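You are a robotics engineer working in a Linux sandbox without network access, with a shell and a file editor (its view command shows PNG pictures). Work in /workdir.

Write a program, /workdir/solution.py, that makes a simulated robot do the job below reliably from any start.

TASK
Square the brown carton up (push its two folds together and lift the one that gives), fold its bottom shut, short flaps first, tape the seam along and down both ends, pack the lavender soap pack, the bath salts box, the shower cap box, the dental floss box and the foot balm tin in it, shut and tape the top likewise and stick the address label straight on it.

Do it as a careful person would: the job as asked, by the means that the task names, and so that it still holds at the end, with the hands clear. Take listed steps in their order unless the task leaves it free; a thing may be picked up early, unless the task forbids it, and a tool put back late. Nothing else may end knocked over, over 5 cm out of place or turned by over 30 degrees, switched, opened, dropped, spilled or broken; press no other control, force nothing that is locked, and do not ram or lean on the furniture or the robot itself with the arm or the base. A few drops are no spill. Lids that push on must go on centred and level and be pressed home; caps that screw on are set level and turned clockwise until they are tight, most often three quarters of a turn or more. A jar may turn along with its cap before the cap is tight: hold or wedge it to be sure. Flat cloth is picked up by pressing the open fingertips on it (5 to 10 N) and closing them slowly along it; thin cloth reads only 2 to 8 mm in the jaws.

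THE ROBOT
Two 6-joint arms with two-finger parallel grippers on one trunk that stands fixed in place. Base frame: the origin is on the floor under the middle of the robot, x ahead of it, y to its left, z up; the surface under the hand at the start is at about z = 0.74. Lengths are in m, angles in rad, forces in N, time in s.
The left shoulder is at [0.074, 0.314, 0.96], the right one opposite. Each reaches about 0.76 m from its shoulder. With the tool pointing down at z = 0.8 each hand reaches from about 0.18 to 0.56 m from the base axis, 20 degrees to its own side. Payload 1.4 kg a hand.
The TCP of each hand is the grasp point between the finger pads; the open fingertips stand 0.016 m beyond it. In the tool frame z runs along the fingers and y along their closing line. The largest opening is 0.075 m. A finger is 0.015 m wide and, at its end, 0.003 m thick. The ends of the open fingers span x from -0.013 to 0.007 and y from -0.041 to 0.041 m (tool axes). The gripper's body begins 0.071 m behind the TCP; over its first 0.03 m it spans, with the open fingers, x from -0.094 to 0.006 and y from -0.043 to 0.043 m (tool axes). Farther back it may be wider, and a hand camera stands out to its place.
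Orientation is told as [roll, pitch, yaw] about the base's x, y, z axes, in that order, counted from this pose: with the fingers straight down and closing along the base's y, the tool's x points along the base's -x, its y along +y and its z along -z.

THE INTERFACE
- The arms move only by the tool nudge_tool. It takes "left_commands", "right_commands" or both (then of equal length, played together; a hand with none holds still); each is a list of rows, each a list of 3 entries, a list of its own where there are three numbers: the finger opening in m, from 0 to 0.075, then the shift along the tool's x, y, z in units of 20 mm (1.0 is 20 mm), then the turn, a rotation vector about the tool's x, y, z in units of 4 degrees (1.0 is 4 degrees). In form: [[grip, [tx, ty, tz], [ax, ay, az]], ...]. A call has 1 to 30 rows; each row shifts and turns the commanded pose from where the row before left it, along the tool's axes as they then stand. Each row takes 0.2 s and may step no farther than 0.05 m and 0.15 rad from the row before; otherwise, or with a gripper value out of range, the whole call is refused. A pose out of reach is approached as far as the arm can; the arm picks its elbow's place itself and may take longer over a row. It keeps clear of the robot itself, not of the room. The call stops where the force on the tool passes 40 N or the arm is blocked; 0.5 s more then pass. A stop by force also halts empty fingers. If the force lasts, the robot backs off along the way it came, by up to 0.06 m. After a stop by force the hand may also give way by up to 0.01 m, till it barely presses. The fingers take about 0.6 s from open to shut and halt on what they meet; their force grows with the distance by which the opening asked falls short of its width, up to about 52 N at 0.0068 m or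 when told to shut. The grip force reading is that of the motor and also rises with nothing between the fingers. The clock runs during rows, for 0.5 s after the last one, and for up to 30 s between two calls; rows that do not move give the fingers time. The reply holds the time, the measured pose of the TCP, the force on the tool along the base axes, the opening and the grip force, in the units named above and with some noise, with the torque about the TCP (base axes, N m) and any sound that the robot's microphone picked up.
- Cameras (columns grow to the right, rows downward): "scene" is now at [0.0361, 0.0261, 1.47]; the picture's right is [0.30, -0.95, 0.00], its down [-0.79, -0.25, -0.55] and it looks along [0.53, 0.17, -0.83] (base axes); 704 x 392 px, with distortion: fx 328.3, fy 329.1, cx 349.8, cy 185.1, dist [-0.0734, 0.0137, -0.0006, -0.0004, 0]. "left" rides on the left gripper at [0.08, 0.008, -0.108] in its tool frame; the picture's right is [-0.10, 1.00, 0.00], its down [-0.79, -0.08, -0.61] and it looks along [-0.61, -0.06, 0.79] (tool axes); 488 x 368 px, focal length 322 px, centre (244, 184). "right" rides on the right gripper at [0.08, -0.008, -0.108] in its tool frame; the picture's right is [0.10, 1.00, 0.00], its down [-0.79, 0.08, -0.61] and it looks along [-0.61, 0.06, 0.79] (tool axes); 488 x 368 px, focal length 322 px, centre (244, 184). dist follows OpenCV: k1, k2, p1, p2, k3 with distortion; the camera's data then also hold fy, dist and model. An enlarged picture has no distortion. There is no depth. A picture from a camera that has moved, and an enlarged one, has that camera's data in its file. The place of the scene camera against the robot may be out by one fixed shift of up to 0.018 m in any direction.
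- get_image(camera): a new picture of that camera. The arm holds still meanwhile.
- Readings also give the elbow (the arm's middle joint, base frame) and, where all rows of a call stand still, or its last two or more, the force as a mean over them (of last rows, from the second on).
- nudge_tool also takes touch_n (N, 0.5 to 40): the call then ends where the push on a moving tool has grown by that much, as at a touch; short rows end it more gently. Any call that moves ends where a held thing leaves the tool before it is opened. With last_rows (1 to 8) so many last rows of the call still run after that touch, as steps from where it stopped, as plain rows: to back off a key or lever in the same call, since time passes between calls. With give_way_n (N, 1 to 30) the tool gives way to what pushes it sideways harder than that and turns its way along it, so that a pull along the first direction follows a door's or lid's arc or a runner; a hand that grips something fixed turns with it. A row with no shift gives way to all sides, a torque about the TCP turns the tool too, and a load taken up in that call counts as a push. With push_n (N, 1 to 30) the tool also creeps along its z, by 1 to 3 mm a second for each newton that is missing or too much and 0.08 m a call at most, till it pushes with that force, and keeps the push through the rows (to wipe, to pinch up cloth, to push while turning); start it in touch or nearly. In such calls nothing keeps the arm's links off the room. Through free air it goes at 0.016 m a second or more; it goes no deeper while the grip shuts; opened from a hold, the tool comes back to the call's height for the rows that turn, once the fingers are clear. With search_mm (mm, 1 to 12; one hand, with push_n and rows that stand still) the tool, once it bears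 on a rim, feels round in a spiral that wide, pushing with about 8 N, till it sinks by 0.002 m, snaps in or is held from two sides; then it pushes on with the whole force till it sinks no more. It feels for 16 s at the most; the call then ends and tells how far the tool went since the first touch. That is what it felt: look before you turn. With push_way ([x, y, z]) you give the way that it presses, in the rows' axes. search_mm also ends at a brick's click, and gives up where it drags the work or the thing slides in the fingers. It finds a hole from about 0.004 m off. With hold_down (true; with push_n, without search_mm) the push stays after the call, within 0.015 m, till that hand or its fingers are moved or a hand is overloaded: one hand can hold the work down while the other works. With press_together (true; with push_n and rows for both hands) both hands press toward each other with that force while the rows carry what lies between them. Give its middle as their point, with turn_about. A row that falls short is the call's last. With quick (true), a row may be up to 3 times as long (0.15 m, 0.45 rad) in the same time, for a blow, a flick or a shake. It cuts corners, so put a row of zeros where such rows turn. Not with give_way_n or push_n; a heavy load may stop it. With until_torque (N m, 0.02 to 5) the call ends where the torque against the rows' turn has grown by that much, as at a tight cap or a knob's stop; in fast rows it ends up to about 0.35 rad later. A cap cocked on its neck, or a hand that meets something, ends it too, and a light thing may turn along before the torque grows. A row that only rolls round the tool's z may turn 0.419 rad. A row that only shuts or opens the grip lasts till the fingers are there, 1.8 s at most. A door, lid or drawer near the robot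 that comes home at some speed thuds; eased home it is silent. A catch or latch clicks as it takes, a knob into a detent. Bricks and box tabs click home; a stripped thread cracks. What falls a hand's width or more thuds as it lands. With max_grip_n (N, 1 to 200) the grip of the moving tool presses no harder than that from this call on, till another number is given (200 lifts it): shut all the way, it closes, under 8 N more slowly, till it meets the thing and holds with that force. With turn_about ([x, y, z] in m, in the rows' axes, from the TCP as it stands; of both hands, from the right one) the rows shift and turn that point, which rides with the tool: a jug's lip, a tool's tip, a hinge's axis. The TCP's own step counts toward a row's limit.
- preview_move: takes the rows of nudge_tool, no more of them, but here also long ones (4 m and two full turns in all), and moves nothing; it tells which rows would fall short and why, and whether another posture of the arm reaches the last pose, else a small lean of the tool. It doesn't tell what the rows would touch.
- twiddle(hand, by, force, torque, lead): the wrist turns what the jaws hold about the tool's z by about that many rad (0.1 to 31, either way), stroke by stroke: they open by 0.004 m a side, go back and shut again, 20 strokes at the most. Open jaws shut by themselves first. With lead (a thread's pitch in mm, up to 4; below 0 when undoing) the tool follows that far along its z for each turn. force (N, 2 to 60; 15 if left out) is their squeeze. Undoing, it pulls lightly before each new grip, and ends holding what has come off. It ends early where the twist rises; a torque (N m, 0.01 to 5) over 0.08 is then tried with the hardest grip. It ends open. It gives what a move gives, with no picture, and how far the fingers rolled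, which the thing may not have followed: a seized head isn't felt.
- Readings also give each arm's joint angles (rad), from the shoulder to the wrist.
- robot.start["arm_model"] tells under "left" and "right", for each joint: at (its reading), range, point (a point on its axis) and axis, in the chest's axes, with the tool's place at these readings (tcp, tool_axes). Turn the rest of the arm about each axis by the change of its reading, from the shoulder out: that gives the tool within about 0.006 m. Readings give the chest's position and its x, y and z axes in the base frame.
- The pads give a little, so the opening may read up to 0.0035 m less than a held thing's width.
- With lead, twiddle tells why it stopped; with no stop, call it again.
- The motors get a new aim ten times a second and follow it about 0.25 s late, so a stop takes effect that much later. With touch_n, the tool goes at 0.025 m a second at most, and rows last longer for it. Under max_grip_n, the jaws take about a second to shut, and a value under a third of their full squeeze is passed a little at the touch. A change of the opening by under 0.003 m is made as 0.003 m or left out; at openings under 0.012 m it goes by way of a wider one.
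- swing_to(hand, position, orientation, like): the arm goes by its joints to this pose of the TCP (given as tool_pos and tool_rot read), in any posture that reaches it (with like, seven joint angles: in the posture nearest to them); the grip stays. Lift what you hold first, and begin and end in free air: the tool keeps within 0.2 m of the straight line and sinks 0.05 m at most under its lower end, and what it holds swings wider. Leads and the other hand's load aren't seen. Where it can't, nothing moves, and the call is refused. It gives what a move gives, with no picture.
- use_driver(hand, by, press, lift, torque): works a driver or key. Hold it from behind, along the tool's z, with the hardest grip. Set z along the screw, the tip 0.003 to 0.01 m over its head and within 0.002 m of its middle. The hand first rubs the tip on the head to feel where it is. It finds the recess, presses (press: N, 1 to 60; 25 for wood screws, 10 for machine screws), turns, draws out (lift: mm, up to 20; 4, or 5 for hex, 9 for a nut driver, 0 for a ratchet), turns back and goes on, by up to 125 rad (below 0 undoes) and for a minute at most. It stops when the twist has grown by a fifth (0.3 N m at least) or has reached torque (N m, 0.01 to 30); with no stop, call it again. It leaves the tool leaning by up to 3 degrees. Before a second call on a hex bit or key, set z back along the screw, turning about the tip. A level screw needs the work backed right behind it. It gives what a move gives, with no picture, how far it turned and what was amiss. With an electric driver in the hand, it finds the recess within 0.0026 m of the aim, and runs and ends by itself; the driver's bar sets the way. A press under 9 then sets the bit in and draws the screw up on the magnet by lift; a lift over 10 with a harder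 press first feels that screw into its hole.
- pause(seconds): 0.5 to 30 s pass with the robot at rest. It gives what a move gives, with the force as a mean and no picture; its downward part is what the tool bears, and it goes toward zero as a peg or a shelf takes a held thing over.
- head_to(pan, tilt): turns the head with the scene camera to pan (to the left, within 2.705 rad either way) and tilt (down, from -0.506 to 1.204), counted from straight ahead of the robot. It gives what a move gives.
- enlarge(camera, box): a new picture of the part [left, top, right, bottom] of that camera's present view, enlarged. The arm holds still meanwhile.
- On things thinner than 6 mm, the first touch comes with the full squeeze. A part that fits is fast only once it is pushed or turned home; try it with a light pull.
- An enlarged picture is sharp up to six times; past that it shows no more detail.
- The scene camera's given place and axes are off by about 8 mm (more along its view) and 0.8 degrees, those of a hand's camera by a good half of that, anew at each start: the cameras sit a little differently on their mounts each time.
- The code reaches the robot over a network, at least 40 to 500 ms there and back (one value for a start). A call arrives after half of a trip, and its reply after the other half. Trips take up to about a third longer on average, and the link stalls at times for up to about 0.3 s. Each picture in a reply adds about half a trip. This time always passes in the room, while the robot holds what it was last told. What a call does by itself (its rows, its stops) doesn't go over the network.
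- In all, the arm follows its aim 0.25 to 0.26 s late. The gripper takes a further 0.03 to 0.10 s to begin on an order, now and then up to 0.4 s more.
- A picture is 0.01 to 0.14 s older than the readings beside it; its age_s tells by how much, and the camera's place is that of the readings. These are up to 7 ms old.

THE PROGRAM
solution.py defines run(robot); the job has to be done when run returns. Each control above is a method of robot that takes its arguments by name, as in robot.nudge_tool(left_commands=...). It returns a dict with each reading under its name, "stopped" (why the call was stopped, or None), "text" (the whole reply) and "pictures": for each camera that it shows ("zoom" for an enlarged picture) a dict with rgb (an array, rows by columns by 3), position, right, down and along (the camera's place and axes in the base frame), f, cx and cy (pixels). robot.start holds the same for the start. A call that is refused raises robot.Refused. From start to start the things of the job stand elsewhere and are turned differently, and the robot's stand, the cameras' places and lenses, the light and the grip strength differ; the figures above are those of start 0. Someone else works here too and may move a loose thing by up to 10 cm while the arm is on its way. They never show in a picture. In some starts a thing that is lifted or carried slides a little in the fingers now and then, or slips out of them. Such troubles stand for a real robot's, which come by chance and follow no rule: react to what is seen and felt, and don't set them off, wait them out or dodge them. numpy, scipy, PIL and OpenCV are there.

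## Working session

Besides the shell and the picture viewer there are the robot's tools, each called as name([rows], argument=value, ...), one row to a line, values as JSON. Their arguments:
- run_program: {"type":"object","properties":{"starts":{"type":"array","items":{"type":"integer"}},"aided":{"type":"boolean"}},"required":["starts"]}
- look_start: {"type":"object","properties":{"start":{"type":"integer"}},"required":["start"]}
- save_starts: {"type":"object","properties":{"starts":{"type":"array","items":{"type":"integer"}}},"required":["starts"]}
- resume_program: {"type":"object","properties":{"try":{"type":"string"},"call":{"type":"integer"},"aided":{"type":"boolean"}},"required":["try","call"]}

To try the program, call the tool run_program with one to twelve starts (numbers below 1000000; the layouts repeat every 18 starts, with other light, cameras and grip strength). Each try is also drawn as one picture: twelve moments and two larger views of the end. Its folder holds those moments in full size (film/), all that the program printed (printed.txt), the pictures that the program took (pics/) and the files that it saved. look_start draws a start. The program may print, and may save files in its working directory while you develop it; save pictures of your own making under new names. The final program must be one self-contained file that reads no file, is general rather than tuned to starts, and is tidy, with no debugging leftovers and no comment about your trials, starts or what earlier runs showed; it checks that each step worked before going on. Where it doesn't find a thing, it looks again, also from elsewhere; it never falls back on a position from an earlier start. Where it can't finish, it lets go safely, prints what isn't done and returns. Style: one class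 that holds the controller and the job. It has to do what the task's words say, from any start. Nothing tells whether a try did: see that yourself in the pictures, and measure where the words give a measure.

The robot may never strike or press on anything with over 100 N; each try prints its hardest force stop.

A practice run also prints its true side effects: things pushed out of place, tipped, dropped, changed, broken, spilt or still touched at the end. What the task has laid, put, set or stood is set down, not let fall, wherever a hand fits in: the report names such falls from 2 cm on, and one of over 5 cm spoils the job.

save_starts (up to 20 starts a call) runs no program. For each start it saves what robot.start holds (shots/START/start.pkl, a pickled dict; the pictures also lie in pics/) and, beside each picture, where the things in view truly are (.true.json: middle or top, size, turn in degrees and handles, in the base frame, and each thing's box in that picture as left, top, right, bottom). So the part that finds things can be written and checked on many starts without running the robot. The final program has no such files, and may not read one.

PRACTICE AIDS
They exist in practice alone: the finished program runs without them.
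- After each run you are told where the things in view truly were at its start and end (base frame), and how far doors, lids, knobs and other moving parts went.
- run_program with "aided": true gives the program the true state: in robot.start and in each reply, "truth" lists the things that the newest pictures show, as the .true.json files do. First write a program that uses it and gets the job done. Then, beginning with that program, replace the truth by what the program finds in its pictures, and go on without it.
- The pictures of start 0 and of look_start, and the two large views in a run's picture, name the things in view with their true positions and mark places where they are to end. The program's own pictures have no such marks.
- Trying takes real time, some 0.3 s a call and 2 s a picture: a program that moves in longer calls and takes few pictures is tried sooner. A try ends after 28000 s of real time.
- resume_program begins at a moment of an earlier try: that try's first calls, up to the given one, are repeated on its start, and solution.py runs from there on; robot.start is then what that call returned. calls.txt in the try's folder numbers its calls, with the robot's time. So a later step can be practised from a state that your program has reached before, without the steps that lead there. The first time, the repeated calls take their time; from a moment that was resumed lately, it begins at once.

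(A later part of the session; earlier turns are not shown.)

run_program(starts=[91,94,101,102,104,98,105,97,90,93,103,107], aided=true)

```text
start 91: the program ran to its end; ended at 1622 s after 777 calls; force stops 0; side effects: none; picture: runs/125_start91/film.png
truly, at the start (base frame, m): lavender soap pack middle [0.289, 0.158, 0.754], turned -56.0 degrees; brown carton inside top [0.473, -0.135, 0.818], turned -85.0 degrees; bath salts box middle [0.363, 0.059, 0.759], turned -101.0 degrees; shower cap box middle [0.474, 0.295, 0.751], turned 76.0 degrees; dental floss box middle [0.406, 0.175, 0.75], turned 119.0 degrees; foot balm tin middle [0.486, 0.14, 0.752], turned 167.0 degrees; address label middle [0.692, -0.28, 0.815], turned -90.0 degrees; wall lamp plug middle [0.548, 0.462, 1.122], turned -90.0 degrees; blue tape gun middle [0.556, -0.496, 0.769], turned 14.0 degrees; brown carton right bottom flap middle [0.448, -0.323, 0.744], turned to -0.0 degrees (shut 90.0, open 0.0); brown carton back bottom flap middle [0.441, -0.288, 0.751], turned to 0.0 degrees (shut 90.0, open 0.0); brown carton back wall middle [0.53, -0.281, 0.751], turned to 178.0 degrees (shut 90.0, open 0.0); brown carton back top flap middle [0.618, -0.273, 0.751], turned to 0.0 degrees (shut 90.0, open 0.0)
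truly, at the end (base frame, m): brown carton middle [0.257, -0.076, 0.792], turned 120.0 degrees; address label middle [0.342, -0.059, 0.845], turned 36.0 degrees; brown carton left top flap middle [0.361, -0.101, 0.839], turned to 90.0 degrees (shut 90.0, open 0.0); brown carton left wall middle [0.38, -0.134, 0.792], turned to 90.6 degrees (shut 90.0, open 0.0); brown carton front top flap middle [0.29, -0.056, 0.843], turned to 90.2 degrees (shut 90.0, open 0.0); blue tape gun middle [0.549, -0.496, 0.769], turned 16.0 degrees; brown carton right wall middle [0.267, 0.059, 0.792], turned to 90.6 degrees (shut 90.0, open 0.0); brown carton right top flap middle [0.286, 0.026, 0.839], turned to 90.0 degrees (shut 90.0, open 0.0); brown carton back top flap middle [0.357, -0.019, 0.843], turned to 90.3 degrees (shut 90.0, open 0.0)
truly, parts that move: brown carton right bottom flap turns from 90 (shut) to 0 (open) degrees: -0 at the start, -0 to 154.6 on the way, 89.7 at the end; brown carton back bottom flap turns from 90 (shut) to 0 (open) degrees: 0 at the start, -81.6 to 90.4 on the way, 90 at the end; brown carton back wall turns from 90 (shut) to 0 (open) degrees: 178 at the start, 45 to 178 on the way, 89.4 at the end; brown carton back top flap turns from 90 (shut) to 0 (open) degrees: 0 at the start, -3 to 90.3 on the way, 90.3 at the end; brown carton front bottom flap turns from 90 (shut) to 0 (open) degrees: 0 at the start, -12.8 to 90.4 on the way, 90 at the end; brown carton left wall turns from 90 (shut) to 0 (open) degrees: 2 at the start, 2 to 135 on the way, 90.6 at the end; brown carton left bottom flap turns from 90 (shut) to 0 (open) degrees: 0 at the start, -0.2 to 155.4 on the way, 89.7 at the end; brown carton left top flap turns from 90 (shut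) to 0 (open) degrees: 0 at the start, -18.1 to 134.3 on the way, 90 at the end
? step 10 the shower cap box is not between the fingers pack:2597 take:2141 check_grip:2155
The carton is packed, taped and labelled.

start 94: the program ran to its end; ended at 1555 s after 730 calls; force stops 0; side effects: none; picture: runs/125_start94/film.png
truly, at the start (base frame, m): lavender soap pack middle [0.452, 0.09, 0.754], turned 168.0 degrees; brown carton inside top [0.483, -0.123, 0.818], turned -110.0 degrees; bath salts box middle [0.505, 0.294, 0.759], turned 38.0 degrees; shower cap box middle [0.504, 0.202, 0.751], turned -28.0 degrees; dental floss box middle [0.374, 0.248, 0.75], turned -8.0 degrees; foot balm tin middle [0.4, 0.169, 0.752], turned -94.0 degrees; address label middle [0.714, -0.321, 0.815], turned -95.0 degrees; brown carton back bottom flap middle [0.389, -0.248, 0.751], turned to 0.0 degrees (shut 90.0, open 0.0); brown carton front bottom flap middle [0.441, -0.107, 0.742], turned to 0.0 degrees (shut 90.0, open 0.0); brown carton left bottom flap middle [0.457, -0.076, 0.748], turned to 0.0 degrees (shut 90.0, open 0.0); brown carton back wall middle [0.472, -0.279, 0.751], turned to 178.0 degrees (shut 90.0, open 0.0); wall lamp plug middle [0.598, 0.462, 1.122], turned -90.0 degrees; brown carton left wall middle [0.537, -0.105, 0.748], turned to 2.0 degrees (shut 90.0, open 0.0); brown carton back top flap middle [0.555, -0.31, 0.751], turned to 0.0 degrees (shut 90.0, open 0.0); brown carton front top flap middle [0.608, -0.169, 0.742], turned to 0.0 degrees (shut 90.0, open 0.0); brown carton left top flap middle [0.616, -0.135, 0.748], turned to 0.0 degrees (shut 90.0, open 0.0)
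truly, at the end (base frame, m): brown carton middle [0.444, -0.108, 0.792], turned 149.0 degrees; address label middle [0.471, -0.064, 0.845], turned -120.0 degrees; wall lamp plug middle [0.598, 0.462, 1.122], turned -90.0 degrees; brown carton front top flap middle [0.464, -0.075, 0.843], turned to 90.2 degrees (shut 90.0, open 0.0)
truly, parts that move: brown carton back bottom flap turns from 90 (shut) to 0 (open) degrees: 0 at the start, -84.1 to 90.4 on the way, 90 at the end; brown carton front bottom flap turns from 90 (shut) to 0 (open) degrees: 0 at the start, -11.9 to 90.4 on the way, 90 at the end; brown carton left bottom flap turns from 90 (shut) to 0 (open) degrees: 0 at the start, -0.3 to 154.8 on the way, 89.7 at the end; brown carton back wall turns from 90 (shut) to 0 (open) degrees: 178 at the start, 45 to 178 on the way, 89.5 at the end; brown carton left wall turns from 90 (shut) to 0 (open) degrees: 2 at the start, 2 to 135 on the way, 90.5 at the end; brown carton back top flap turns from 90 (shut) to 0 (open) degrees: 0 at the start, -3.4 to 90.3 on the way, 90.3 at the end; brown carton front top flap turns from 90 (shut) to 0 (open) degrees: 0 at the start, -3.2 to 90.3 on the way, 90.2 at the end; brown carton left top flap turns from 90 (shut) to 0 (open) degrees: 0 at the start, -19.1 to 134.3 on the way, 90 at the end
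The carton is packed, taped and labelled.

start 101: the program ran to its end; ended at 1341 s after 527 calls; force stops 0; side effects: none; picture: runs/125_start101/film.png
truly, at the start (base frame, m): brown carton middle [0.37, -0.054, 0.742], turned -74.0 degrees; lavender soap pack middle [0.371, 0.216, 0.754], turned 108.0 degrees; brown carton inside top [0.328, -0.066, 0.818], turned -74.0 degrees; bath salts box middle [0.341, 0.342, 0.759], turned -155.0 degrees; shower cap box middle [0.45, 0.168, 0.751], turned 82.0 degrees; dental floss box middle [0.227, 0.081, 0.75], turned -163.0 degrees; foot balm tin middle [0.236, 0.22, 0.752], turned 171.0 degrees; address label middle [0.625, -0.309, 0.815], turned -89.0 degrees; brown carton front bottom flap middle [0.285, -0.079, 0.742], turned to 0.0 degrees (shut 90.0, open 0.0); brown carton back bottom flap middle [0.327, -0.223, 0.751], turned to 0.0 degrees (shut 90.0, open 0.0); brown carton left bottom flap middle [0.279, -0.044, 0.748], turned to 0.0 degrees (shut 90.0, open 0.0); brown carton back wall middle [0.412, -0.198, 0.751], turned to 178.0 degrees (shut 90.0, open 0.0); brown carton left wall middle [0.361, -0.02, 0.748], turned to 2.0 degrees (shut 90.0, open 0.0); brown carton front top flap middle [0.456, -0.029, 0.742], turned to 0.0 degrees (shut 90.0, open 0.0); brown carton back top flap middle [0.497, -0.174, 0.751], turned to 0.0 degrees (shut 90.0, open 0.0); brown carton left top flap middle [0.442, 0.003, 0.748], turned to 0.0 degrees (shut 90.0, open 0.0)
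truly, at the end (base frame, m): brown carton middle [0.492, -0.24, 0.866], turned 127.0 degrees; lavender soap pack middle [0.371, 0.216, 0.754], turned 108.0 degrees; brown carton inside top [0.43, -0.286, 0.911], turned 127.0 degrees; bath salts box middle [0.341, 0.342, 0.759], turned -155.0 degrees; shower cap box middle [0.45, 0.168, 0.751], turned 82.0 degrees; dental floss box middle [0.227, 0.081, 0.75], turned -163.0 degrees; foot balm tin middle [0.236, 0.22, 0.752], turned 171.0 degrees; address label middle [0.625, -0.31, 0.815], turned -88.0 degrees; brown carton right top flap middle [0.362, -0.194, 0.782], turned to 1.0 degrees (shut 90.0, open 0.0); brown carton right wall middle [0.361, -0.194, 0.866], turned to 87.6 degrees (shut 90.0, open 0.0); brown carton front top flap middle [0.492, -0.24, 0.778], turned to -0.5 degrees (shut 90.0, open 0.0); brown carton right bottom flap middle [0.383, -0.225, 0.913], turned to 89.9 degrees (shut 90.0, open 0.0); brown carton front bottom flap middle [0.461, -0.263, 0.917], turned to 90.2 degrees (shut 90.0, open 0.0); brown carton back top flap middle [0.366, -0.327, 0.778], turned to 0.9 degrees (shut 90.0, open 0.0); brown carton back wall middle [0.365, -0.327, 0.866], turned to 92.4 degrees (shut 90.0, open 0.0); brown carton back bottom flap middle [0.396, -0.304, 0.917], turned to 90.0 degrees (shut 90.0, open 0.0)
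truly, parts that move: brown carton front bottom flap turns from 90 (shut) to 0 (open) degrees: 0 at the start, -12.4 to 90.3 on the way, 90.2 at the end; brown carton back bottom flap turns from 90 (shut) to 0 (open) degrees: 0 at the start, -81.6 to 90.3 on the way, 90 at the end; brown carton left bottom flap turns from 90 (shut) to 0 (open) degrees: 0 at the start, 0 to 147.5 on the way, 89.9 at the end; brown carton back wall turns from 90 (shut) to 0 (open) degrees: 178 at the start, 45 to 178 on the way, 92.4 at the end; brown carton left wall turns from 90 (shut) to 0 (open) degrees: 2 at the start, 2 to 135 on the way, 87.6 at the end; brown carton front top flap turns from 90 (shut) to 0 (open) degrees: 0 at the start, -5.8 to 1.7 on the way, -0.5 at the end; brown carton back top flap turns from 90 (shut) to 0 (open) degrees: 0 at the start, -0.4 to 1.3 on the way, 0.9 at the end; brown carton left top flap turns from 90 (shut) to 0 (open) degrees: 0 at the start, -0.3 to 0 on the way, -0.3 at the end
? step 0 the dental floss box is nowhere to be seen look_round:1171 find:1109
?said right hand out of reach, approached as far as the arm can: row 24 (row 24: the arm would meet the robot's body travel:973 square_up:1655
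? step 7 the flap is not between the fingers turn_over:2123 stand_on_end:2070 check_flap:1887
? step 7 the flap is not between the fingers turn_over:2123 stand_on_end:2070 check_flap:1887
? step 7 the flap is not between the fingers turn_over:2123 stand_on_end:2070 check_flap:1887
?said right hand out of reach, approached as far as the arm can: row 8 (row 8: the arm would meet the other arm; sho stand_on_end:2062 turn_over:2123
? step 7 the flap is not between the fingers turn_over:2123 stand_on_end:2070 check_flap:1887
? step 7 the flap is not between the fingers turn_over:2123 stand_on_end:2070 check_flap:1887
? step 7 the arm was stopped: stopped in row 8 (left hand): the arm was blocked (hand on something outside); the commanded pose is now the measured one turn_over:2123 stand_on_end:2062 play:789
?said left hand out of reach, approached as far as the arm can: row 27 (row 27: the arm would meet the other arm; sh travel:973 hold_down:2019 stand_on_end:2055
?desync left [20, -196, 140, -22, 1, -117]
?said right hand out of reach, approached as far as the arm can: row 9 (row 9: the arm would meet the other arm; sho stand_on_end:2062 turn_over:2123
? step 7 the flap is not between the fingers turn_over:2123 stand_on_end:2070 check_flap:1887

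start 102: the program ran to its end; ended at 728 s after 325 calls; force stops 0; side effects: none; picture: runs/125_start102/film.png
truly, at the start (base frame, m): lavender soap pack middle [0.315, 0.339, 0.754], turned -87.0 degrees; brown carton inside top [0.451, 0.034, 0.818], turned -113.0 degrees; bath salts box middle [0.483, 0.214, 0.759], turned -175.0 degrees; shower cap box middle [0.44, 0.417, 0.751], turned 140.0 degrees; dental floss box middle [0.393, 0.258, 0.75], turned -84.0 degrees; foot balm tin middle [0.32, 0.158, 0.752], turned 117.0 degrees; address label middle [0.671, -0.206, 0.815], turned -61.0 degrees; blue tape gun middle [0.447, -0.381, 0.769], turned 2.0 degrees; brown carton left bottom flap middle [0.428, 0.083, 0.748], turned to 0.0 degrees (shut 90.0, open 0.0); brown carton front bottom flap middle [0.41, 0.052, 0.742], turned to 0.0 degrees (shut 90.0, open 0.0); brown carton right wall middle [0.418, -0.153, 0.744], turned to 2.0 degrees (shut 90.0, open 0.0); brown carton left wall middle [0.506, 0.049, 0.748], turned to 2.0 degrees (shut 90.0, open 0.0); brown carton right bottom flap middle [0.341, -0.12, 0.744], turned to -0.0 degrees (shut 90.0, open 0.0); brown carton right top flap middle [0.496, -0.187, 0.744], turned to -0.0 degrees (shut 90.0, open 0.0); brown carton back wall middle [0.432, -0.121, 0.751], turned to 178.0 degrees (shut 90.0, open 0.0); brown carton back bottom flap middle [0.351, -0.086, 0.751], turned to 0.0 degrees (shut 90.0, open 0.0)
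truly, at the end (base frame, m): brown carton middle [0.417, -0.193, 0.895], turned 67.0 degrees; lavender soap pack middle [0.315, 0.339, 0.754], turned -87.0 degrees; brown carton inside top [0.376, -0.176, 0.819], turned 67.0 degrees; bath salts box middle [0.483, 0.214, 0.759], turned -175.0 degrees; shower cap box middle [0.44, 0.417, 0.751], turned 140.0 degrees; dental floss box middle [0.393, 0.258, 0.75], turned -84.0 degrees; foot balm tin middle [0.32, 0.158, 0.752], turned 117.0 degrees; address label middle [0.671, -0.206, 0.815], turned -61.0 degrees; brown carton left wall middle [0.375, -0.293, 0.818], turned to 87.7 degrees (shut 90.0, open 0.0); brown carton left bottom flap middle [0.347, -0.24, 0.82], turned to 90.9 degrees (shut 90.0, open 0.0); brown carton left top flap middle [0.453, -0.327, 0.818], turned to -0.1 degrees (shut 90.0, open 0.0); blue tape gun middle [0.383, -0.54, 0.769], turned -128.0 degrees; brown carton front bottom flap middle [0.371, -0.174, 0.857], turned to 90.3 degrees (shut 90.0, open 0.0); brown carton front top flap middle [0.499, -0.228, 0.895], turned to 1.1 degrees (shut 90.0, open 0.0); wall lamp plug middle [0.548, 0.562, 1.122], turned -90.0 degrees; brown carton back bottom flap middle [0.373, -0.168, 0.78], turned to 90.2 degrees (shut 90.0, open 0.0)
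truly, parts that move: brown carton left bottom flap turns from 90 (shut) to 0 (open) degrees: 0 at the start, 0 to 153.4 on the way, 90.9 at the end; brown carton front bottom flap turns from 90 (shut) to 0 (open) degrees: 0 at the start, -9.4 to 90.4 on the way, 90.3 at the end; brown carton right wall turns from 90 (shut) to 0 (open) degrees: 2 at the start, 2 to 135 on the way, 87.5 at the end; brown carton left wall turns from 90 (shut) to 0 (open) degrees: 2 at the start, 2 to 135 on the way, 87.7 at the end; brown carton right bottom flap turns from 90 (shut) to 0 (open) degrees: -0 at the start, -0 to 152.9 on the way, 91.7 at the end; brown carton right top flap turns from 90 (shut) to 0 (open) degrees: -0 at the start, -0 to 0.5 on the way, 0.5 at the end; brown carton back wall turns from 90 (shut) to 0 (open) degrees: 178 at the start, 45 to 178 on the way, 92.3 at the end; brown carton back bottom flap turns from 90 (shut) to 0 (open) degrees: 0 at the start, -86.3 to 90.4 on the way, 90.2 at the end
?look again 0.031292730785520986
? step 6 the tape does not cover the seam tape:2405
? step 6 there is no room to work on the carton tape:2385 arrange:1826 demand:888
?look again 0.05497299803860404
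? step 6 there is no room to work on the carton tape:2385 arrange:1826 demand:888
? step 6 there is no room to work on the carton tape:2385 arrange:1826 demand:888
?look again 0.05114858048224188
? step 6 there is no room to work on the carton tape:2385 arrange:1826 demand:888
? step 6 there is no room to work on the carton tape:2385 arrange:1826 demand:888
?look again 0.05304408980708399
? step 6 there is no room to work on the carton tape:2385 arrange:1826 demand:888

start 104: the program ran to its end; ended at 1572 s after 707 calls; force stops 0; side effects: none; picture: runs/125_start104/film.png
truly, at the start (base frame, m): brown carton middle [0.429, -0.108, 0.742], turned -83.0 degrees; lavender soap pack middle [0.305, 0.27, 0.754], turned 131.0 degrees; brown carton inside top [0.385, -0.114, 0.818], turned -83.0 degrees; bath salts box middle [0.377, 0.169, 0.759], turned 103.0 degrees; shower cap box middle [0.46, 0.124, 0.751], turned 115.0 degrees; dental floss box middle [0.401, 0.303, 0.75], turned -9.0 degrees; foot balm tin middle [0.355, 0.064, 0.752], turned 88.0 degrees; address label middle [0.651, -0.292, 0.815], turned -56.0 degrees; brown carton front bottom flap middle [0.341, -0.12, 0.742], turned to 0.0 degrees (shut 90.0, open 0.0); brown carton left bottom flap middle [0.34, -0.085, 0.748], turned to 0.0 degrees (shut 90.0, open 0.0); brown carton back bottom flap middle [0.36, -0.269, 0.751], turned to 0.0 degrees (shut 90.0, open 0.0); brown carton left wall middle [0.424, -0.074, 0.748], turned to 2.0 degrees (shut 90.0, open 0.0); brown carton back wall middle [0.448, -0.257, 0.751], turned to 178.0 degrees (shut 90.0, open 0.0); brown carton front top flap middle [0.517, -0.097, 0.742], turned to 0.0 degrees (shut 90.0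, open 0.0); brown carton left top flap middle [0.509, -0.063, 0.748], turned to 0.0 degrees (shut 90.0, open 0.0); brown carton back top flap middle [0.536, -0.246, 0.751], turned to 0.0 degrees (shut 90.0, open 0.0)
truly, at the end (base frame, m): brown carton middle [0.362, -0.274, 0.792], turned 130.0 degrees; address label middle [0.401, -0.246, 0.845], turned -140.0 degrees; brown carton front top flap middle [0.392, -0.249, 0.843], turned to 90.2 degrees (shut 90.0, open 0.0); wall lamp plug middle [0.548, 0.462, 1.122], turned -90.0 degrees; brown carton left top flap middle [0.469, -0.281, 0.839], turned to 90.0 degrees (shut 90.0, open 0.0); brown carton right top flap middle [0.374, -0.169, 0.839], turned to 90.0 degrees (shut 90.0, open 0.0); brown carton back top flap middle [0.451, -0.2, 0.843], turned to 90.3 degrees (shut 90.0, open 0.0); brown carton left wall middle [0.494, -0.31, 0.792], turned to 90.4 degrees (shut 90.0, open 0.0); brown carton right wall middle [0.349, -0.14, 0.792], turned to 90.4 degrees (shut 90.0, open 0.0); blue tape gun middle [0.499, -0.514, 0.769], turned 19.0 degrees; brown carton back wall middle [0.481, -0.176, 0.792], turned to 89.6 degrees (shut 90.0, open 0.0)
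truly, parts that move: brown carton front bottom flap turns from 90 (shut) to 0 (open) degrees: 0 at the start, -5.1 to 90.3 on the way, 90 at the end; brown carton left bottom flap turns from 90 (shut) to 0 (open) degrees: 0 at the start, -3.3 to 149.1 on the way, 89.7 at the end; brown carton back bottom flap turns from 90 (shut) to 0 (open) degrees: 0 at the start, -80 to 90.4 on the way, 90 at the end; brown carton left wall turns from 90 (shut) to 0 (open) degrees: 2 at the start, 2 to 135 on the way, 90.4 at the end; brown carton back wall turns from 90 (shut) to 0 (open) degrees: 178 at the start, 45 to 178 on the way, 89.6 at the end; brown carton front top flap turns from 90 (shut) to 0 (open) degrees: 0 at the start, -2.9 to 90.4 on the way, 90.2 at the end; brown carton left top flap turns from 90 (shut) to 0 (open) degrees: 0 at the start, -19.3 to 134.4 on the way, 90 at the end; brown carton back top flap turns from 90 (shut) to 0 (open) degrees: 0 at the start, -1.6 to 90.3 on the way, 90.3 at the end
The carton is packed, taped and labelled.

start 98: the program ran to its end; ended at 1638 s after 760 calls; force stops 0; side effects: none; picture: runs/125_start98/film.png
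truly, at the start (base frame, m): brown carton middle [0.451, -0.115, 0.742], turned 7.0 degrees; lavender soap pack middle [0.319, 0.248, 0.754], turned -105.0 degrees; brown carton inside top [0.456, -0.159, 0.818], turned 7.0 degrees; bath salts box middle [0.408, 0.332, 0.759], turned -54.0 degrees; shower cap box middle [0.413, 0.115, 0.751], turned 127.0 degrees; dental floss box middle [0.465, 0.225, 0.75], turned -3.0 degrees; foot balm tin middle [0.546, 0.294, 0.752], turned -44.0 degrees; brown carton left wall middle [0.416, -0.119, 0.748], turned to 2.0 degrees (shut 90.0, open 0.0); brown carton left top flap middle [0.405, -0.035, 0.748], turned to 0.0 degrees (shut 90.0, open 0.0); brown carton left bottom flap middle [0.426, -0.204, 0.748], turned to 0.0 degrees (shut 90.0, open 0.0); brown carton front top flap middle [0.44, -0.027, 0.742], turned to 0.0 degrees (shut 90.0, open 0.0); brown carton front bottom flap middle [0.461, -0.203, 0.742], turned to 0.0 degrees (shut 90.0, open 0.0); wall lamp plug middle [0.598, 0.512, 1.122], turned -90.0 degrees; brown carton back wall middle [0.599, -0.097, 0.751], turned to 178.0 degrees (shut 90.0, open 0.0); brown carton back top flap middle [0.589, -0.009, 0.751], turned to 0.0 degrees (shut 90.0, open 0.0); brown carton back bottom flap middle [0.61, -0.185, 0.751], turned to 0.0 degrees (shut 90.0, open 0.0)
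truly, at the end (base frame, m): brown carton middle [0.538, -0.024, 0.792], turned -30.0 degrees; address label middle [0.481, -0.112, 0.845], turned -119.0 degrees; wall lamp plug middle [0.598, 0.512, 1.122], turned -90.0 degrees; blue tape gun middle [0.527, -0.349, 0.769], turned -2.0 degrees; brown carton back wall middle [0.459, -0.156, 0.792], turned to 89.3 degrees (shut 90.0, open 0.0); brown carton back top flap middle [0.478, -0.123, 0.843], turned to 90.2 degrees (shut 90.0, open 0.0); brown carton left top flap middle [0.435, -0.054, 0.839], turned to 90.0 degrees (shut 90.0, open 0.0)
truly, parts that move: brown carton left wall turns from 90 (shut) to 0 (open) degrees: 2 at the start, 2 to 135 on the way, 90.7 at the end; brown carton left top flap turns from 90 (shut) to 0 (open) degrees: 0 at the start, -18.4 to 134.1 on the way, 90 at the end; brown carton left bottom flap turns from 90 (shut) to 0 (open) degrees: 0 at the start, 0 to 152.1 on the way, 89.7 at the end; brown carton front top flap turns from 90 (shut) to 0 (open) degrees: 0 at the start, -4.4 to 90.3 on the way, 90.3 at the end; brown carton front bottom flap turns from 90 (shut) to 0 (open) degrees: 0 at the start, -13.6 to 90.4 on the way, 90 at the end; brown carton back wall turns from 90 (shut) to 0 (open) degrees: 178 at the start, 45 to 178 on the way, 89.3 at the end; brown carton back top flap turns from 90 (shut) to 0 (open) degrees: 0 at the start, -1.7 to 90.3 on the way, 90.2 at the end; brown carton back bottom flap turns from 90 (shut) to 0 (open) degrees: 0 at the start, -79.6 to 90.5 on the way, 90 at the end
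? step 9 the bath salts box is not between the fingers pack:2597 take:2141 check_grip:2155
?said left hand out of reach, approached as far as the arm can: row 16 (row 16: the arm would meet the robot's body; crease:1781
?said left hand out of reach, approached as far as the arm can: row 22 (row 22: joint 4 at its end (1 is at the shou travel:973 park:1388 look_over:1400
?desync left [366, 73, -319, 127, 260, 270]
The carton is packed, taped and labelled.

start 105: the program ran to its end; ended at 1823 s after 740 calls; force stops 0; side effects: none; picture: runs/125_start105/film.png
truly, at the start (base frame, m): lavender soap pack middle [0.405, 0.323, 0.754], turned 75.0 degrees; brown carton inside top [0.468, 0.061, 0.818], turned -107.0 degrees; bath salts box middle [0.492, 0.264, 0.759], turned -71.0 degrees; shower cap box middle [0.582, 0.262, 0.751], turned -70.0 degrees; dental floss box middle [0.609, 0.453, 0.75], turned 93.0 degrees; foot balm tin middle [0.516, 0.367, 0.752], turned -170.0 degrees; address label middle [0.768, -0.033, 0.815], turned -59.0 degrees; brown carton back bottom flap middle [0.383, -0.07, 0.751], turned to 0.0 degrees (shut 90.0, open 0.0); brown carton back wall middle [0.468, -0.095, 0.751], turned to 178.0 degrees (shut 90.0, open 0.0); brown carton front bottom flap middle [0.426, 0.074, 0.742], turned to 0.0 degrees (shut 90.0, open 0.0); brown carton left bottom flap middle [0.439, 0.107, 0.748], turned to 0.0 degrees (shut 90.0, open 0.0); brown carton left wall middle [0.521, 0.082, 0.748], turned to 2.0 degrees (shut 90.0, open 0.0); brown carton back top flap middle [0.553, -0.12, 0.751], turned to 0.0 degrees (shut 90.0, open 0.0); brown carton front top flap middle [0.596, 0.024, 0.742], turned to 0.0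 degrees (shut 90.0, open 0.0); brown carton left top flap middle [0.602, 0.058, 0.748], turned to 0.0 degrees (shut 90.0, open 0.0); wall lamp plug middle [0.648, 0.662, 1.122], turned -90.0 degrees
truly, at the end (base frame, m): brown carton middle [0.424, -0.131, 0.792], turned 142.0 degrees; address label middle [0.447, -0.087, 0.845], turned -127.0 degrees; brown carton front top flap middle [0.447, -0.101, 0.843], turned to 90.2 degrees (shut 90.0, open 0.0); blue tape gun middle [0.541, -0.317, 0.769], turned 19.0 degrees
truly, parts that move: brown carton back bottom flap turns from 90 (shut) to 0 (open) degrees: 0 at the start, -89.2 to 90.4 on the way, 90 at the end; brown carton back wall turns from 90 (shut) to 0 (open) degrees: 178 at the start, 45 to 178 on the way, 89.7 at the end; brown carton front bottom flap turns from 90 (shut) to 0 (open) degrees: 0 at the start, -8.8 to 90.4 on the way, 90 at the end; brown carton left bottom flap turns from 90 (shut) to 0 (open) degrees: 0 at the start, -0.3 to 156.5 on the way, 89.7 at the end; brown carton left wall turns from 90 (shut) to 0 (open) degrees: 2 at the start, 2 to 135 on the way, 90.3 at the end; brown carton back top flap turns from 90 (shut) to 0 (open) degrees: 0 at the start, -4.6 to 90.3 on the way, 90.2 at the end; brown carton front top flap turns from 90 (shut) to 0 (open) degrees: 0 at the start, -2.8 to 90.3 on the way, 90.2 at the end; brown carton left top flap turns from 90 (shut) to 0 (open) degrees: 0 at the start, -20.7 to 134.1 on the way, 89.9 at the end
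The carton is packed, taped and labelled.

start 97: the program ran to its end; ended at 1585 s after 686 calls; force stops 0; side effects: none; picture: runs/125_start97/film.png
truly, at the start (base frame, m): brown carton middle [0.426, 0.039, 0.742], turned -92.0 degrees; lavender soap pack middle [0.353, 0.226, 0.754], turned 92.0 degrees; brown carton inside top [0.381, 0.041, 0.818], turned -92.0 degrees; bath salts box middle [0.33, 0.336, 0.759], turned 92.0 degrees; shower cap box middle [0.433, 0.288, 0.751], turned -112.0 degrees; dental floss box middle [0.385, 0.445, 0.75], turned 28.0 degrees; foot balm tin middle [0.248, 0.269, 0.752], turned 164.0 degrees; address label middle [0.635, -0.202, 0.815], turned -69.0 degrees; blue tape gun middle [0.433, -0.408, 0.769], turned -7.0 degrees; brown carton left bottom flap middle [0.342, 0.078, 0.748], turned to 0.0 degrees (shut 90.0, open 0.0); brown carton right bottom flap middle [0.333, -0.142, 0.744], turned to -0.0 degrees (shut 90.0, open 0.0); brown carton front bottom flap middle [0.337, 0.043, 0.742], turned to 0.0 degrees (shut 90.0, open 0.0); brown carton left wall middle [0.427, 0.074, 0.748], turned to 2.0 degrees (shut 90.0, open 0.0); brown carton right wall middle [0.418, -0.146, 0.744], turned to 2.0 degrees (shut 90.0, open 0.0); brown carton back bottom flap middle [0.331, -0.107, 0.751], turned to 0.0 degrees (shut 90.0, open 0.0); brown carton back wall middle [0.419, -0.111, 0.751], turned to 178.0 degrees (shut 90.0, open 0.0)
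truly, at the end (base frame, m): brown carton middle [0.426, -0.044, 0.792], turned -79.0 degrees; address label middle [0.389, -0.049, 0.845], turned 9.0 degrees; blue tape gun middle [0.43, -0.406, 0.769], turned -5.0 degrees; wall lamp plug middle [0.498, 0.612, 1.122], turned -90.0 degrees; brown carton right top flap middle [0.365, -0.132, 0.839], turned to 90.0 degrees (shut 90.0, open 0.0); brown carton right wall middle [0.372, -0.17, 0.792], turned to 89.2 degrees (shut 90.0, open 0.0); brown carton back top flap middle [0.313, -0.068, 0.843], turned to 90.2 degrees (shut 90.0, open 0.0); brown carton back wall middle [0.276, -0.075, 0.792], turned to 90.8 degrees (shut 90.0, open 0.0); brown carton front top flap middle [0.389, -0.051, 0.843], turned to 90.3 degrees (shut 90.0, open 0.0); brown carton left wall middle [0.33, 0.05, 0.792], turned to 89.2 degrees (shut 90.0, open 0.0); brown carton left top flap middle [0.337, 0.013, 0.839], turned to 90.0 degrees (shut 90.0, open 0.0)
truly, parts that move: brown carton left bottom flap turns from 90 (shut) to 0 (open) degrees: 0 at the start, 0 to 149.5 on the way, 89.7 at the end; brown carton right bottom flap turns from 90 (shut) to 0 (open) degrees: -0 at the start, -0 to 149.5 on the way, 89.7 at the end; brown carton front bottom flap turns from 90 (shut) to 0 (open) degrees: 0 at the start, -12.2 to 90.3 on the way, 90 at the end; brown carton left wall turns from 90 (shut) to 0 (open) degrees: 2 at the start, 2 to 135 on the way, 89.2 at the end; brown carton right wall turns from 90 (shut) to 0 (open) degrees: 2 at the start, 2 to 135 on the way, 89.2 at the end; brown carton back bottom flap turns from 90 (shut) to 0 (open) degrees: 0 at the start, -76 to 90.3 on the way, 90 at the end; brown carton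 back wall turns from 90 (shut) to 0 (open) degrees: 178 at the start, 45 to 178 on the way, 90.8 at the end; brown carton back top flap turns from 90 (shut) to 0 (open) degrees: 0 at the start, -0.9 to 90.3 on the way, 90.2 at the end
The carton is packed, taped and labelled.

start 90: the program ran to its end; ended at 1107 s after 448 calls; force stops 0; side effects: none; picture: runs/125_start90/film.png
truly, at the start (base frame, m): lavender soap pack middle [0.359, 0.228, 0.754], turned 113.0 degrees; brown carton inside top [0.49, 0.038, 0.818], turned -108.0 degrees; bath salts box middle [0.518, 0.205, 0.759], turned 156.0 degrees; shower cap box middle [0.473, 0.339, 0.751], turned -20.0 degrees; dental floss box middle [0.552, 0.435, 0.75], turned 173.0 degrees; foot balm tin middle [0.433, 0.469, 0.752], turned 113.0 degrees; brown carton back bottom flap middle [0.401, -0.091, 0.751], turned to 0.0 degrees (shut 90.0, open 0.0); brown carton front bottom flap middle [0.447, 0.051, 0.742], turned to 0.0 degrees (shut 90.0, open 0.0); brown carton back wall middle [0.486, -0.119, 0.751], turned to 178.0 degrees (shut 90.0, open 0.0); brown carton left bottom flap middle [0.462, 0.084, 0.748], turned to 0.0 degrees (shut 90.0, open 0.0); brown carton left wall middle [0.543, 0.057, 0.748], turned to 2.0 degrees (shut 90.0, open 0.0); wall lamp plug middle [0.597, 0.612, 1.122], turned -90.0 degrees; brown carton back top flap middle [0.57, -0.146, 0.751], turned to 0.0 degrees (shut 90.0, open 0.0); brown carton front top flap middle [0.616, -0.003, 0.742], turned to 0.0 degrees (shut 90.0, open 0.0); blue tape gun middle [0.476, -0.358, 0.769], turned 10.0 degrees; brown carton left top flap middle [0.624, 0.031, 0.748], turned to 0.0 degrees (shut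 90.0, open 0.0)
truly, at the end (base frame, m): brown carton middle [0.534, -0.079, 0.866], turned 138.0 degrees; lavender soap pack middle [0.359, 0.228, 0.754], turned 113.0 degrees; brown carton inside top [0.483, -0.136, 0.911], turned 138.0 degrees; bath salts box middle [0.518, 0.205, 0.759], turned 156.0 degrees; shower cap box middle [0.473, 0.339, 0.751], turned -20.0 degrees; dental floss box middle [0.552, 0.435, 0.75], turned 173.0 degrees; foot balm tin middle [0.433, 0.469, 0.752], turned 113.0 degrees; address label middle [0.709, -0.209, 0.815], turned -85.0 degrees; brown carton right top flap middle [0.397, -0.06, 0.782], turned to 1.1 degrees (shut 90.0, open 0.0); brown carton right wall middle [0.397, -0.06, 0.866], turned to 87.5 degrees (shut 90.0, open 0.0); brown carton front top flap middle [0.534, -0.078, 0.778], turned to -1.5 degrees (shut 90.0, open 0.0); brown carton right bottom flap middle [0.424, -0.086, 0.911], turned to 93.2 degrees (shut 90.0, open 0.0); brown carton front bottom flap middle [0.508, -0.107, 0.917], turned to 90.3 degrees (shut 90.0, open 0.0); brown carton back top flap middle [0.427, -0.189, 0.778], turned to 1.0 degrees (shut 90.0, open 0.0); brown carton back wall middle [0.427, -0.189, 0.866], turned to 92.5 degrees (shut 90.0, open 0.0); brown carton back bottom flap middle [0.452, -0.161, 0.917], turned to 90.1 degrees (shut 90.0, open 0.0)
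truly, parts that move: brown carton back bottom flap turns from 90 (shut) to 0 (open) degrees: 0 at the start, -72.7 to 90.4 on the way, 90.1 at the end; brown carton front bottom flap turns from 90 (shut) to 0 (open) degrees: 0 at the start, -10.7 to 90.4 on the way, 90.3 at the end; brown carton back wall turns from 90 (shut) to 0 (open) degrees: 178 at the start, 45 to 178 on the way, 92.5 at the end; brown carton left bottom flap turns from 90 (shut) to 0 (open) degrees: 0 at the start, 0 to 153.9 on the way, 92.5 at the end; brown carton left wall turns from 90 (shut) to 0 (open) degrees: 2 at the start, 2 to 135 on the way, 87.5 at the end; brown carton back top flap turns from 90 (shut) to 0 (open) degrees: 0 at the start, -0.2 to 1.8 on the way, 1 at the end; brown carton front top flap turns from 90 (shut) to 0 (open) degrees: 0 at the start, -4.3 to 2.3 on the way, -1.5 at the end; brown carton left top flap turns from 90 (shut) to 0 (open) degrees: 0 at the start, -0.1 to 0 on the way, -0.1 at the end
? step 7 the flap is not between the fingers turn_over:2123 stand_on_end:2070 check_flap:1887
? step 7 the flap is not between the fingers turn_over:2123 stand_on_end:2070 check_flap:1887
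? step 7 the flap is not between the fingers turn_over:2123 stand_on_end:2070 check_flap:1887
? step 7 the flap is not between the fingers turn_over:2123 stand_on_end:2070 check_flap:1887
? step 7 the flap is not between the fingers turn_over:2123 stand_on_end:2070 check_flap:1887
? step 7 the arm was stopped: stopped in row 9 (left hand): the arm was blocked (hand on something outside); the commanded pose is now the measured one turn_over:2123 stand_on_end:2062 play:789
? step 7 the flap is not between the fingers turn_over:2123 stand_on_end:2070 check_flap:1887

start 93: the program ran to its end; ended at 999 s after 427 calls; force stops 0; side effects: pc gun is still touched; picture: runs/125_start93/film.png
truly, at the start (base frame, m): brown carton middle [0.379, 0.023, 0.742], turned -77.0 degrees; lavender soap pack middle [0.339, 0.287, 0.754], turned -87.0 degrees; brown carton inside top [0.336, 0.013, 0.818], turned -77.0 degrees; bath salts box middle [0.438, 0.247, 0.759], turned -167.0 degrees; shower cap box middle [0.44, 0.381, 0.751], turned 96.0 degrees; dental floss box middle [0.333, 0.392, 0.75], turned -95.0 degrees; foot balm tin middle [0.546, 0.271, 0.752], turned 167.0 degrees; address label middle [0.731, -0.111, 0.815], turned -102.0 degrees; brown carton front bottom flap middle [0.292, 0.003, 0.742], turned to 0.0 degrees (shut 90.0, open 0.0); brown carton left bottom flap middle [0.288, 0.038, 0.748], turned to 0.0 degrees (shut 90.0, open 0.0); brown carton back bottom flap middle [0.325, -0.143, 0.751], turned to 0.0 degrees (shut 90.0, open 0.0); brown carton left wall middle [0.371, 0.057, 0.748], turned to 2.0 degrees (shut 90.0, open 0.0); brown carton back wall middle [0.412, -0.124, 0.751], turned to 178.0 degrees (shut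 90.0, open 0.0); brown carton front top flap middle [0.466, 0.042, 0.742], turned to 0.0 degrees (shut 90.0, open 0.0); brown carton left top flap middle [0.454, 0.076, 0.748], turned to 0.0 degrees (shut 90.0, open 0.0); brown carton back top flap middle [0.499, -0.104, 0.751], turned to 0.0 degrees (shut 90.0, open 0.0)
truly, at the end (base frame, m): lavender soap pack middle [0.339, 0.287, 0.754], turned -87.0 degrees; brown carton inside top [0.506, -0.054, 0.939], turned 145.0 degrees; bath salts box middle [0.438, 0.247, 0.759], turned -167.0 degrees; blue tape gun middle [0.432, -0.42, 0.848], turned 34.0 degrees; brown carton back bottom flap middle [0.477, -0.081, 0.943], turned to 90.3 degrees (shut 90.0, open 0.0); brown carton right bottom flap middle [0.446, -0.013, 0.913], turned to 90.6 degrees (shut 90.0, open 0.0); brown carton front bottom flap middle [0.527, -0.022, 0.944], turned to 90.4 degrees (shut 90.0, open 0.0); brown carton back wall middle [0.468, -0.123, 0.896], turned to 92.5 degrees (shut 90.0, open 0.0); brown carton right wall middle [0.43, -0.002, 0.856], turned to 87.5 degrees (shut 90.0, open 0.0); brown carton left wall middle [0.601, -0.123, 0.936], turned to 87.5 degrees (shut 90.0, open 0.0); brown carton back top flap middle [0.494, -0.141, 0.813], turned to 1.4 degrees (shut 90.0, open 0.0); brown carton right top flap middle [0.454, -0.02, 0.777], turned to -0.3 degrees (shut 90.0, open 0.0)
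truly, parts that move: brown carton front bottom flap turns from 90 (shut) to 0 (open) degrees: 0 at the start, -12.6 to 90.4 on the way, 90.4 at the end; brown carton left bottom flap turns from 90 (shut) to 0 (open) degrees: 0 at the start, -0.3 to 154 on the way, 92.6 at the end; brown carton back bottom flap turns from 90 (shut) to 0 (open) degrees: 0 at the start, -86.8 to 90.3 on the way, 90.3 at the end; brown carton left wall turns from 90 (shut) to 0 (open) degrees: 2 at the start, 2 to 135 on the way, 87.5 at the end; brown carton back wall turns from 90 (shut) to 0 (open) degrees: 178 at the start, 45 to 178 on the way, 92.5 at the end; brown carton front top flap turns from 90 (shut) to 0 (open) degrees: 0 at the start, -1 to 12.8 on the way, 0.4 at the end; brown carton left top flap turns from 90 (shut) to 0 (open) degrees: 0 at the start, -0.4 to 0 on the way, -0.3 at the end; brown carton back top flap turns from 90 (shut) to 0 (open) degrees: 0 at the start, -1.2 to 2.1 on the way, 1.4 at the end
?look again 0.021687342322123482
?look again 0.03244742891665747
?look again 0.0750711034102162
? step 6 the carton does not stand as it should tape:2403 look_over:1419
?look again 0.0750711034102162
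?look again 0.07645131467944546
?look again 0.07505874683523182
? step 6 the carton has been moved tape:2391 press_shut:2356 glance:1856 confirm:1309
?look again 0.020653029803950333
?look again 0.032469556837403137
?look again 0.07556233517545743
? step 6 the carton has been moved tape:2391 press_shut:2356 glance:1856 confirm:1309
?look again 0.022138480969701585
?look again 0.032599798651754094
?look again 0.07580462892704223
? step 6 the carton has been moved tape:2391 press_shut:2356 glance:1856 confirm:1309
?look again 0.019214534237378973
?look again 0.03269667789912767
?look again 0.07509496628510398
? step 6 the carton has been moved tape:2391 press_shut:2356 glance:1856 confirm:1309
?look again 0.02143488569527677
?look again 0.03259443733668742
?look again 0.07430382458473064
? step 6 the carton has been moved tape:2391 press_shut:2356 glance:1856 confirm:1309
?look again 0.020708103285266462
?look again 0.03259944557345143
?look again 0.07457729770783117
? step 6 the carton has been moved tape:2391 press_shut:2356 glance:1856 confirm:1309

start 103: the program ran to its end; ended at 1541 s after 757 calls; force stops 0; side effects: none; picture: runs/125_start103/film.png
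truly, at the start (base frame, m): brown carton middle [0.428, -0.11, 0.742], turned -103.0 degrees; lavender soap pack middle [0.347, 0.072, 0.754], turned 123.0 degrees; brown carton inside top [0.384, -0.099, 0.818], turned -103.0 degrees; bath salts box middle [0.486, 0.066, 0.759], turned -7.0 degrees; shower cap box middle [0.446, 0.258, 0.751], turned -111.0 degrees; dental floss box middle [0.29, 0.272, 0.75], turned -25.0 degrees; foot balm tin middle [0.385, 0.172, 0.752], turned -78.0 degrees; address label middle [0.665, -0.236, 0.815], turned -117.0 degrees; brown carton left bottom flap middle [0.353, -0.056, 0.748], turned to 0.0 degrees (shut 90.0, open 0.0); brown carton front bottom flap middle [0.341, -0.089, 0.742], turned to 0.0 degrees (shut 90.0, open 0.0); brown carton left wall middle [0.436, -0.075, 0.748], turned to 2.0 degrees (shut 90.0, open 0.0); brown carton right bottom flap middle [0.303, -0.27, 0.744], turned to -0.0 degrees (shut 90.0, open 0.0); blue tape gun middle [0.461, -0.53, 0.769], turned -10.0 degrees; brown carton right wall middle [0.386, -0.29, 0.744], turned to 2.0 degrees (shut 90.0, open 0.0); brown carton back bottom flap middle [0.307, -0.235, 0.751], turned to 0.0 degrees (shut 90.0, open 0.0); brown carton left top flap middle [0.518, -0.095, 0.748], turned to 0.0 degrees (shut 90.0, open 0.0)
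truly, at the end (base frame, m): brown carton middle [0.341, 0.017, 0.792], turned 119.0 degrees; address label middle [0.38, 0.042, 0.845], turned 29.0 degrees; wall lamp plug middle [0.548, 0.462, 1.122], turned -90.0 degrees; blue tape gun middle [0.451, -0.526, 0.769], turned -10.0 degrees; brown carton right wall middle [0.354, 0.151, 0.792], turned to 90.6 degrees (shut 90.0, open 0.0); brown carton right top flap middle [0.372, 0.117, 0.839], turned to 89.9 degrees (shut 90.0, open 0.0); brown carton back top flap middle [0.442, 0.072, 0.843], turned to 90.3 degrees (shut 90.0, open 0.0); brown carton front top flap middle [0.374, 0.035, 0.843], turned to 90.2 degrees (shut 90.0, open 0.0)
truly, parts that move: brown carton left bottom flap turns from 90 (shut) to 0 (open) degrees: 0 at the start, -0.6 to 148.3 on the way, 89.7 at the end; brown carton front bottom flap turns from 90 (shut) to 0 (open) degrees: 0 at the start, -13.1 to 90.3 on the way, 90 at the end; brown carton left wall turns from 90 (shut) to 0 (open) degrees: 2 at the start, 2 to 135 on the way, 90.6 at the end; brown carton right bottom flap turns from 90 (shut) to 0 (open) degrees: -0 at the start, -0 to 146.2 on the way, 89.7 at the end; brown carton right wall turns from 90 (shut) to 0 (open) degrees: 2 at the start, 2 to 135 on the way, 90.6 at the end; brown carton back bottom flap turns from 90 (shut) to 0 (open) degrees: 0 at the start, -80.6 to 90.3 on the way, 90 at the end; brown carton left top flap turns from 90 (shut) to 0 (open) degrees: 0 at the start, -19.5 to 134.3 on the way, 89.9 at the end; brown carton back wall turns from 90 (shut) to 0 (open) degrees: 178 at the start, 45 to 178 on the way, 89.4 at the end
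The carton is packed, taped and labelled.

start 107: the program ran to its end; ended at 1976 s after 893 calls; force stops 1, the hardest at 40 N; side effects: none; picture: runs/125_start107/film.png
truly, at the start (base frame, m): brown carton middle [0.325, -0.104, 0.742], turned -97.0 degrees; lavender soap pack middle [0.288, 0.191, 0.754], turned -162.0 degrees; brown carton inside top [0.281, -0.099, 0.818], turned -97.0 degrees; bath salts box middle [0.364, 0.092, 0.759], turned -103.0 degrees; shower cap box middle [0.446, 0.114, 0.751], turned -127.0 degrees; dental floss box middle [0.268, 0.339, 0.75], turned 151.0 degrees; foot balm tin middle [0.399, 0.204, 0.752], turned -50.0 degrees; address label middle [0.574, -0.249, 0.815], turned -71.0 degrees; brown carton left wall middle [0.329, -0.07, 0.748], turned to 2.0 degrees (shut 90.0, open 0.0); brown carton left bottom flap middle [0.245, -0.06, 0.748], turned to 0.0 degrees (shut 90.0, open 0.0); brown carton front bottom flap middle [0.237, -0.094, 0.742], turned to 0.0 degrees (shut 90.0, open 0.0); brown carton back wall middle [0.308, -0.253, 0.751], turned to 178.0 degrees (shut 90.0, open 0.0); brown carton left top flap middle [0.414, -0.079, 0.748], turned to 0.0 degrees (shut 90.0, open 0.0); brown carton front top flap middle [0.414, -0.115, 0.742], turned to 0.0 degrees (shut 90.0, open 0.0); brown carton back bottom flap middle [0.22, -0.243, 0.751], turned to 0.0 degrees (shut 90.0, open 0.0); brown carton back top flap middle [0.396, -0.264, 0.751], turned to 0.0 degrees (shut 90.0, open 0.0)
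truly, at the end (base frame, m): brown carton middle [0.42, -0.116, 0.792], turned 149.0 degrees; address label middle [0.446, -0.082, 0.845], turned -121.0 degrees; wall lamp plug middle [0.498, 0.512, 1.122], turned -90.0 degrees; blue tape gun middle [0.412, -0.468, 0.769], turned 6.0 degrees; brown carton front top flap middle [0.44, -0.083, 0.843], turned to 90.2 degrees (shut 90.0, open 0.0)
truly, parts that move: brown carton left wall turns from 90 (shut) to 0 (open) degrees: 2 at the start, 2 to 135 on the way, 90.5 at the end; brown carton left bottom flap turns from 90 (shut) to 0 (open) degrees: 0 at the start, 0 to 153.6 on the way, 89.7 at the end; brown carton front bottom flap turns from 90 (shut) to 0 (open) degrees: 0 at the start, -9.4 to 90.1 on the way, 90 at the end; brown carton back wall turns from 90 (shut) to 0 (open) degrees: 178 at the start, 45 to 178 on the way, 89.5 at the end; brown carton left top flap turns from 90 (shut) to 0 (open) degrees: 0 at the start, -24.4 to 134.4 on the way, 90 at the end; brown carton front top flap turns from 90 (shut) to 0 (open) degrees: 0 at the start, -21.8 to 90.3 on the way, 90.2 at the end; brown carton back bottom flap turns from 90 (shut) to 0 (open) degrees: 0 at the start, -90.1 to 90.4 on the way, 90 at the end; brown carton back top flap turns from 90 (shut) to 0 (open) degrees: 0 at the start, -2.4 to 90.3 on the way, 90.3 at the end
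?said right hand out of reach, approached as far as the arm can: row 3 (row 3: the arm would meet the robot's body;  raise_flap:1506 square_up:1652
?said right hand out of reach, approached as far as the arm can: row 30 (row 30: the arm would meet the robot's body travel:973 stand_on_end:2054 turn_over:2123
?said right hand out of reach, approached as far as the arm can: row 1 (row 1: the arm would meet the robot's body;  travel:973 stand_on_end:2054 turn_over:2123
?desync right [3, -55, 14, 56, 79, 177]
?said right hand out of reach, approached as far as the arm can: row 11 (row 11: the arm would meet the robot's body travel:973 stand_on_end:2054 turn_over:2123
? step 7 the flap is not between the fingers turn_over:2123 stand_on_end:2070 check_flap:1887
?desync right [-83, -23, 1, 35, -5, -38]
?said right hand out of reach, approached as far as the arm can: row 29 (row 29: the arm would meet the robot's body travel:973 stand_on_end:2054 turn_over:2123
?said right hand out of reach, approached as far as the arm can: row 1 (row 1: the arm would meet the robot's body;  travel:973 stand_on_end:2054 turn_over:2123
?said right hand out of reach, approached as far as the arm can: row 1 (row 1: the arm would meet the robot's body;  stand_on_end:2062 turn_over:2123
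?said right hand out of reach, approached as far as the arm can: row 1 (row 1: the arm would meet the robot's body;  stand_on_end:2065 turn_over:2123
?said right hand out of reach, approached as far as the arm can: row 2 (row 2: the arm would meet the robot's body;  stand_on_end:2067 turn_over:2123
?desync left [-36, -63, 206, -207, -93, -12]
? step 7 the flap is not between the fingers turn_over:2123 stand_on_end:2070 check_flap:1887
?said the right forearm leant on something, up to 4 N let_go:2739
?desync right [59, 5, -134, 89, 13, 31]
? step 7 the flap is not between the fingers turn_over:2123 stand_on_end:2070 check_flap:1887
? step 7 the flap is not between the fingers turn_over:2123 stand_on_end:2070 check_flap:1887
?said the right wrist leant on something, up to 4 N let_go:2739
? step 18 the arm was stopped: stopped in row 4 (right hand): the force on the tool passed its limit at 40 N (the readings are from after the stop); the command press_label:2720 follow:799 play:789
The carton is packed, taped and labelled.
```

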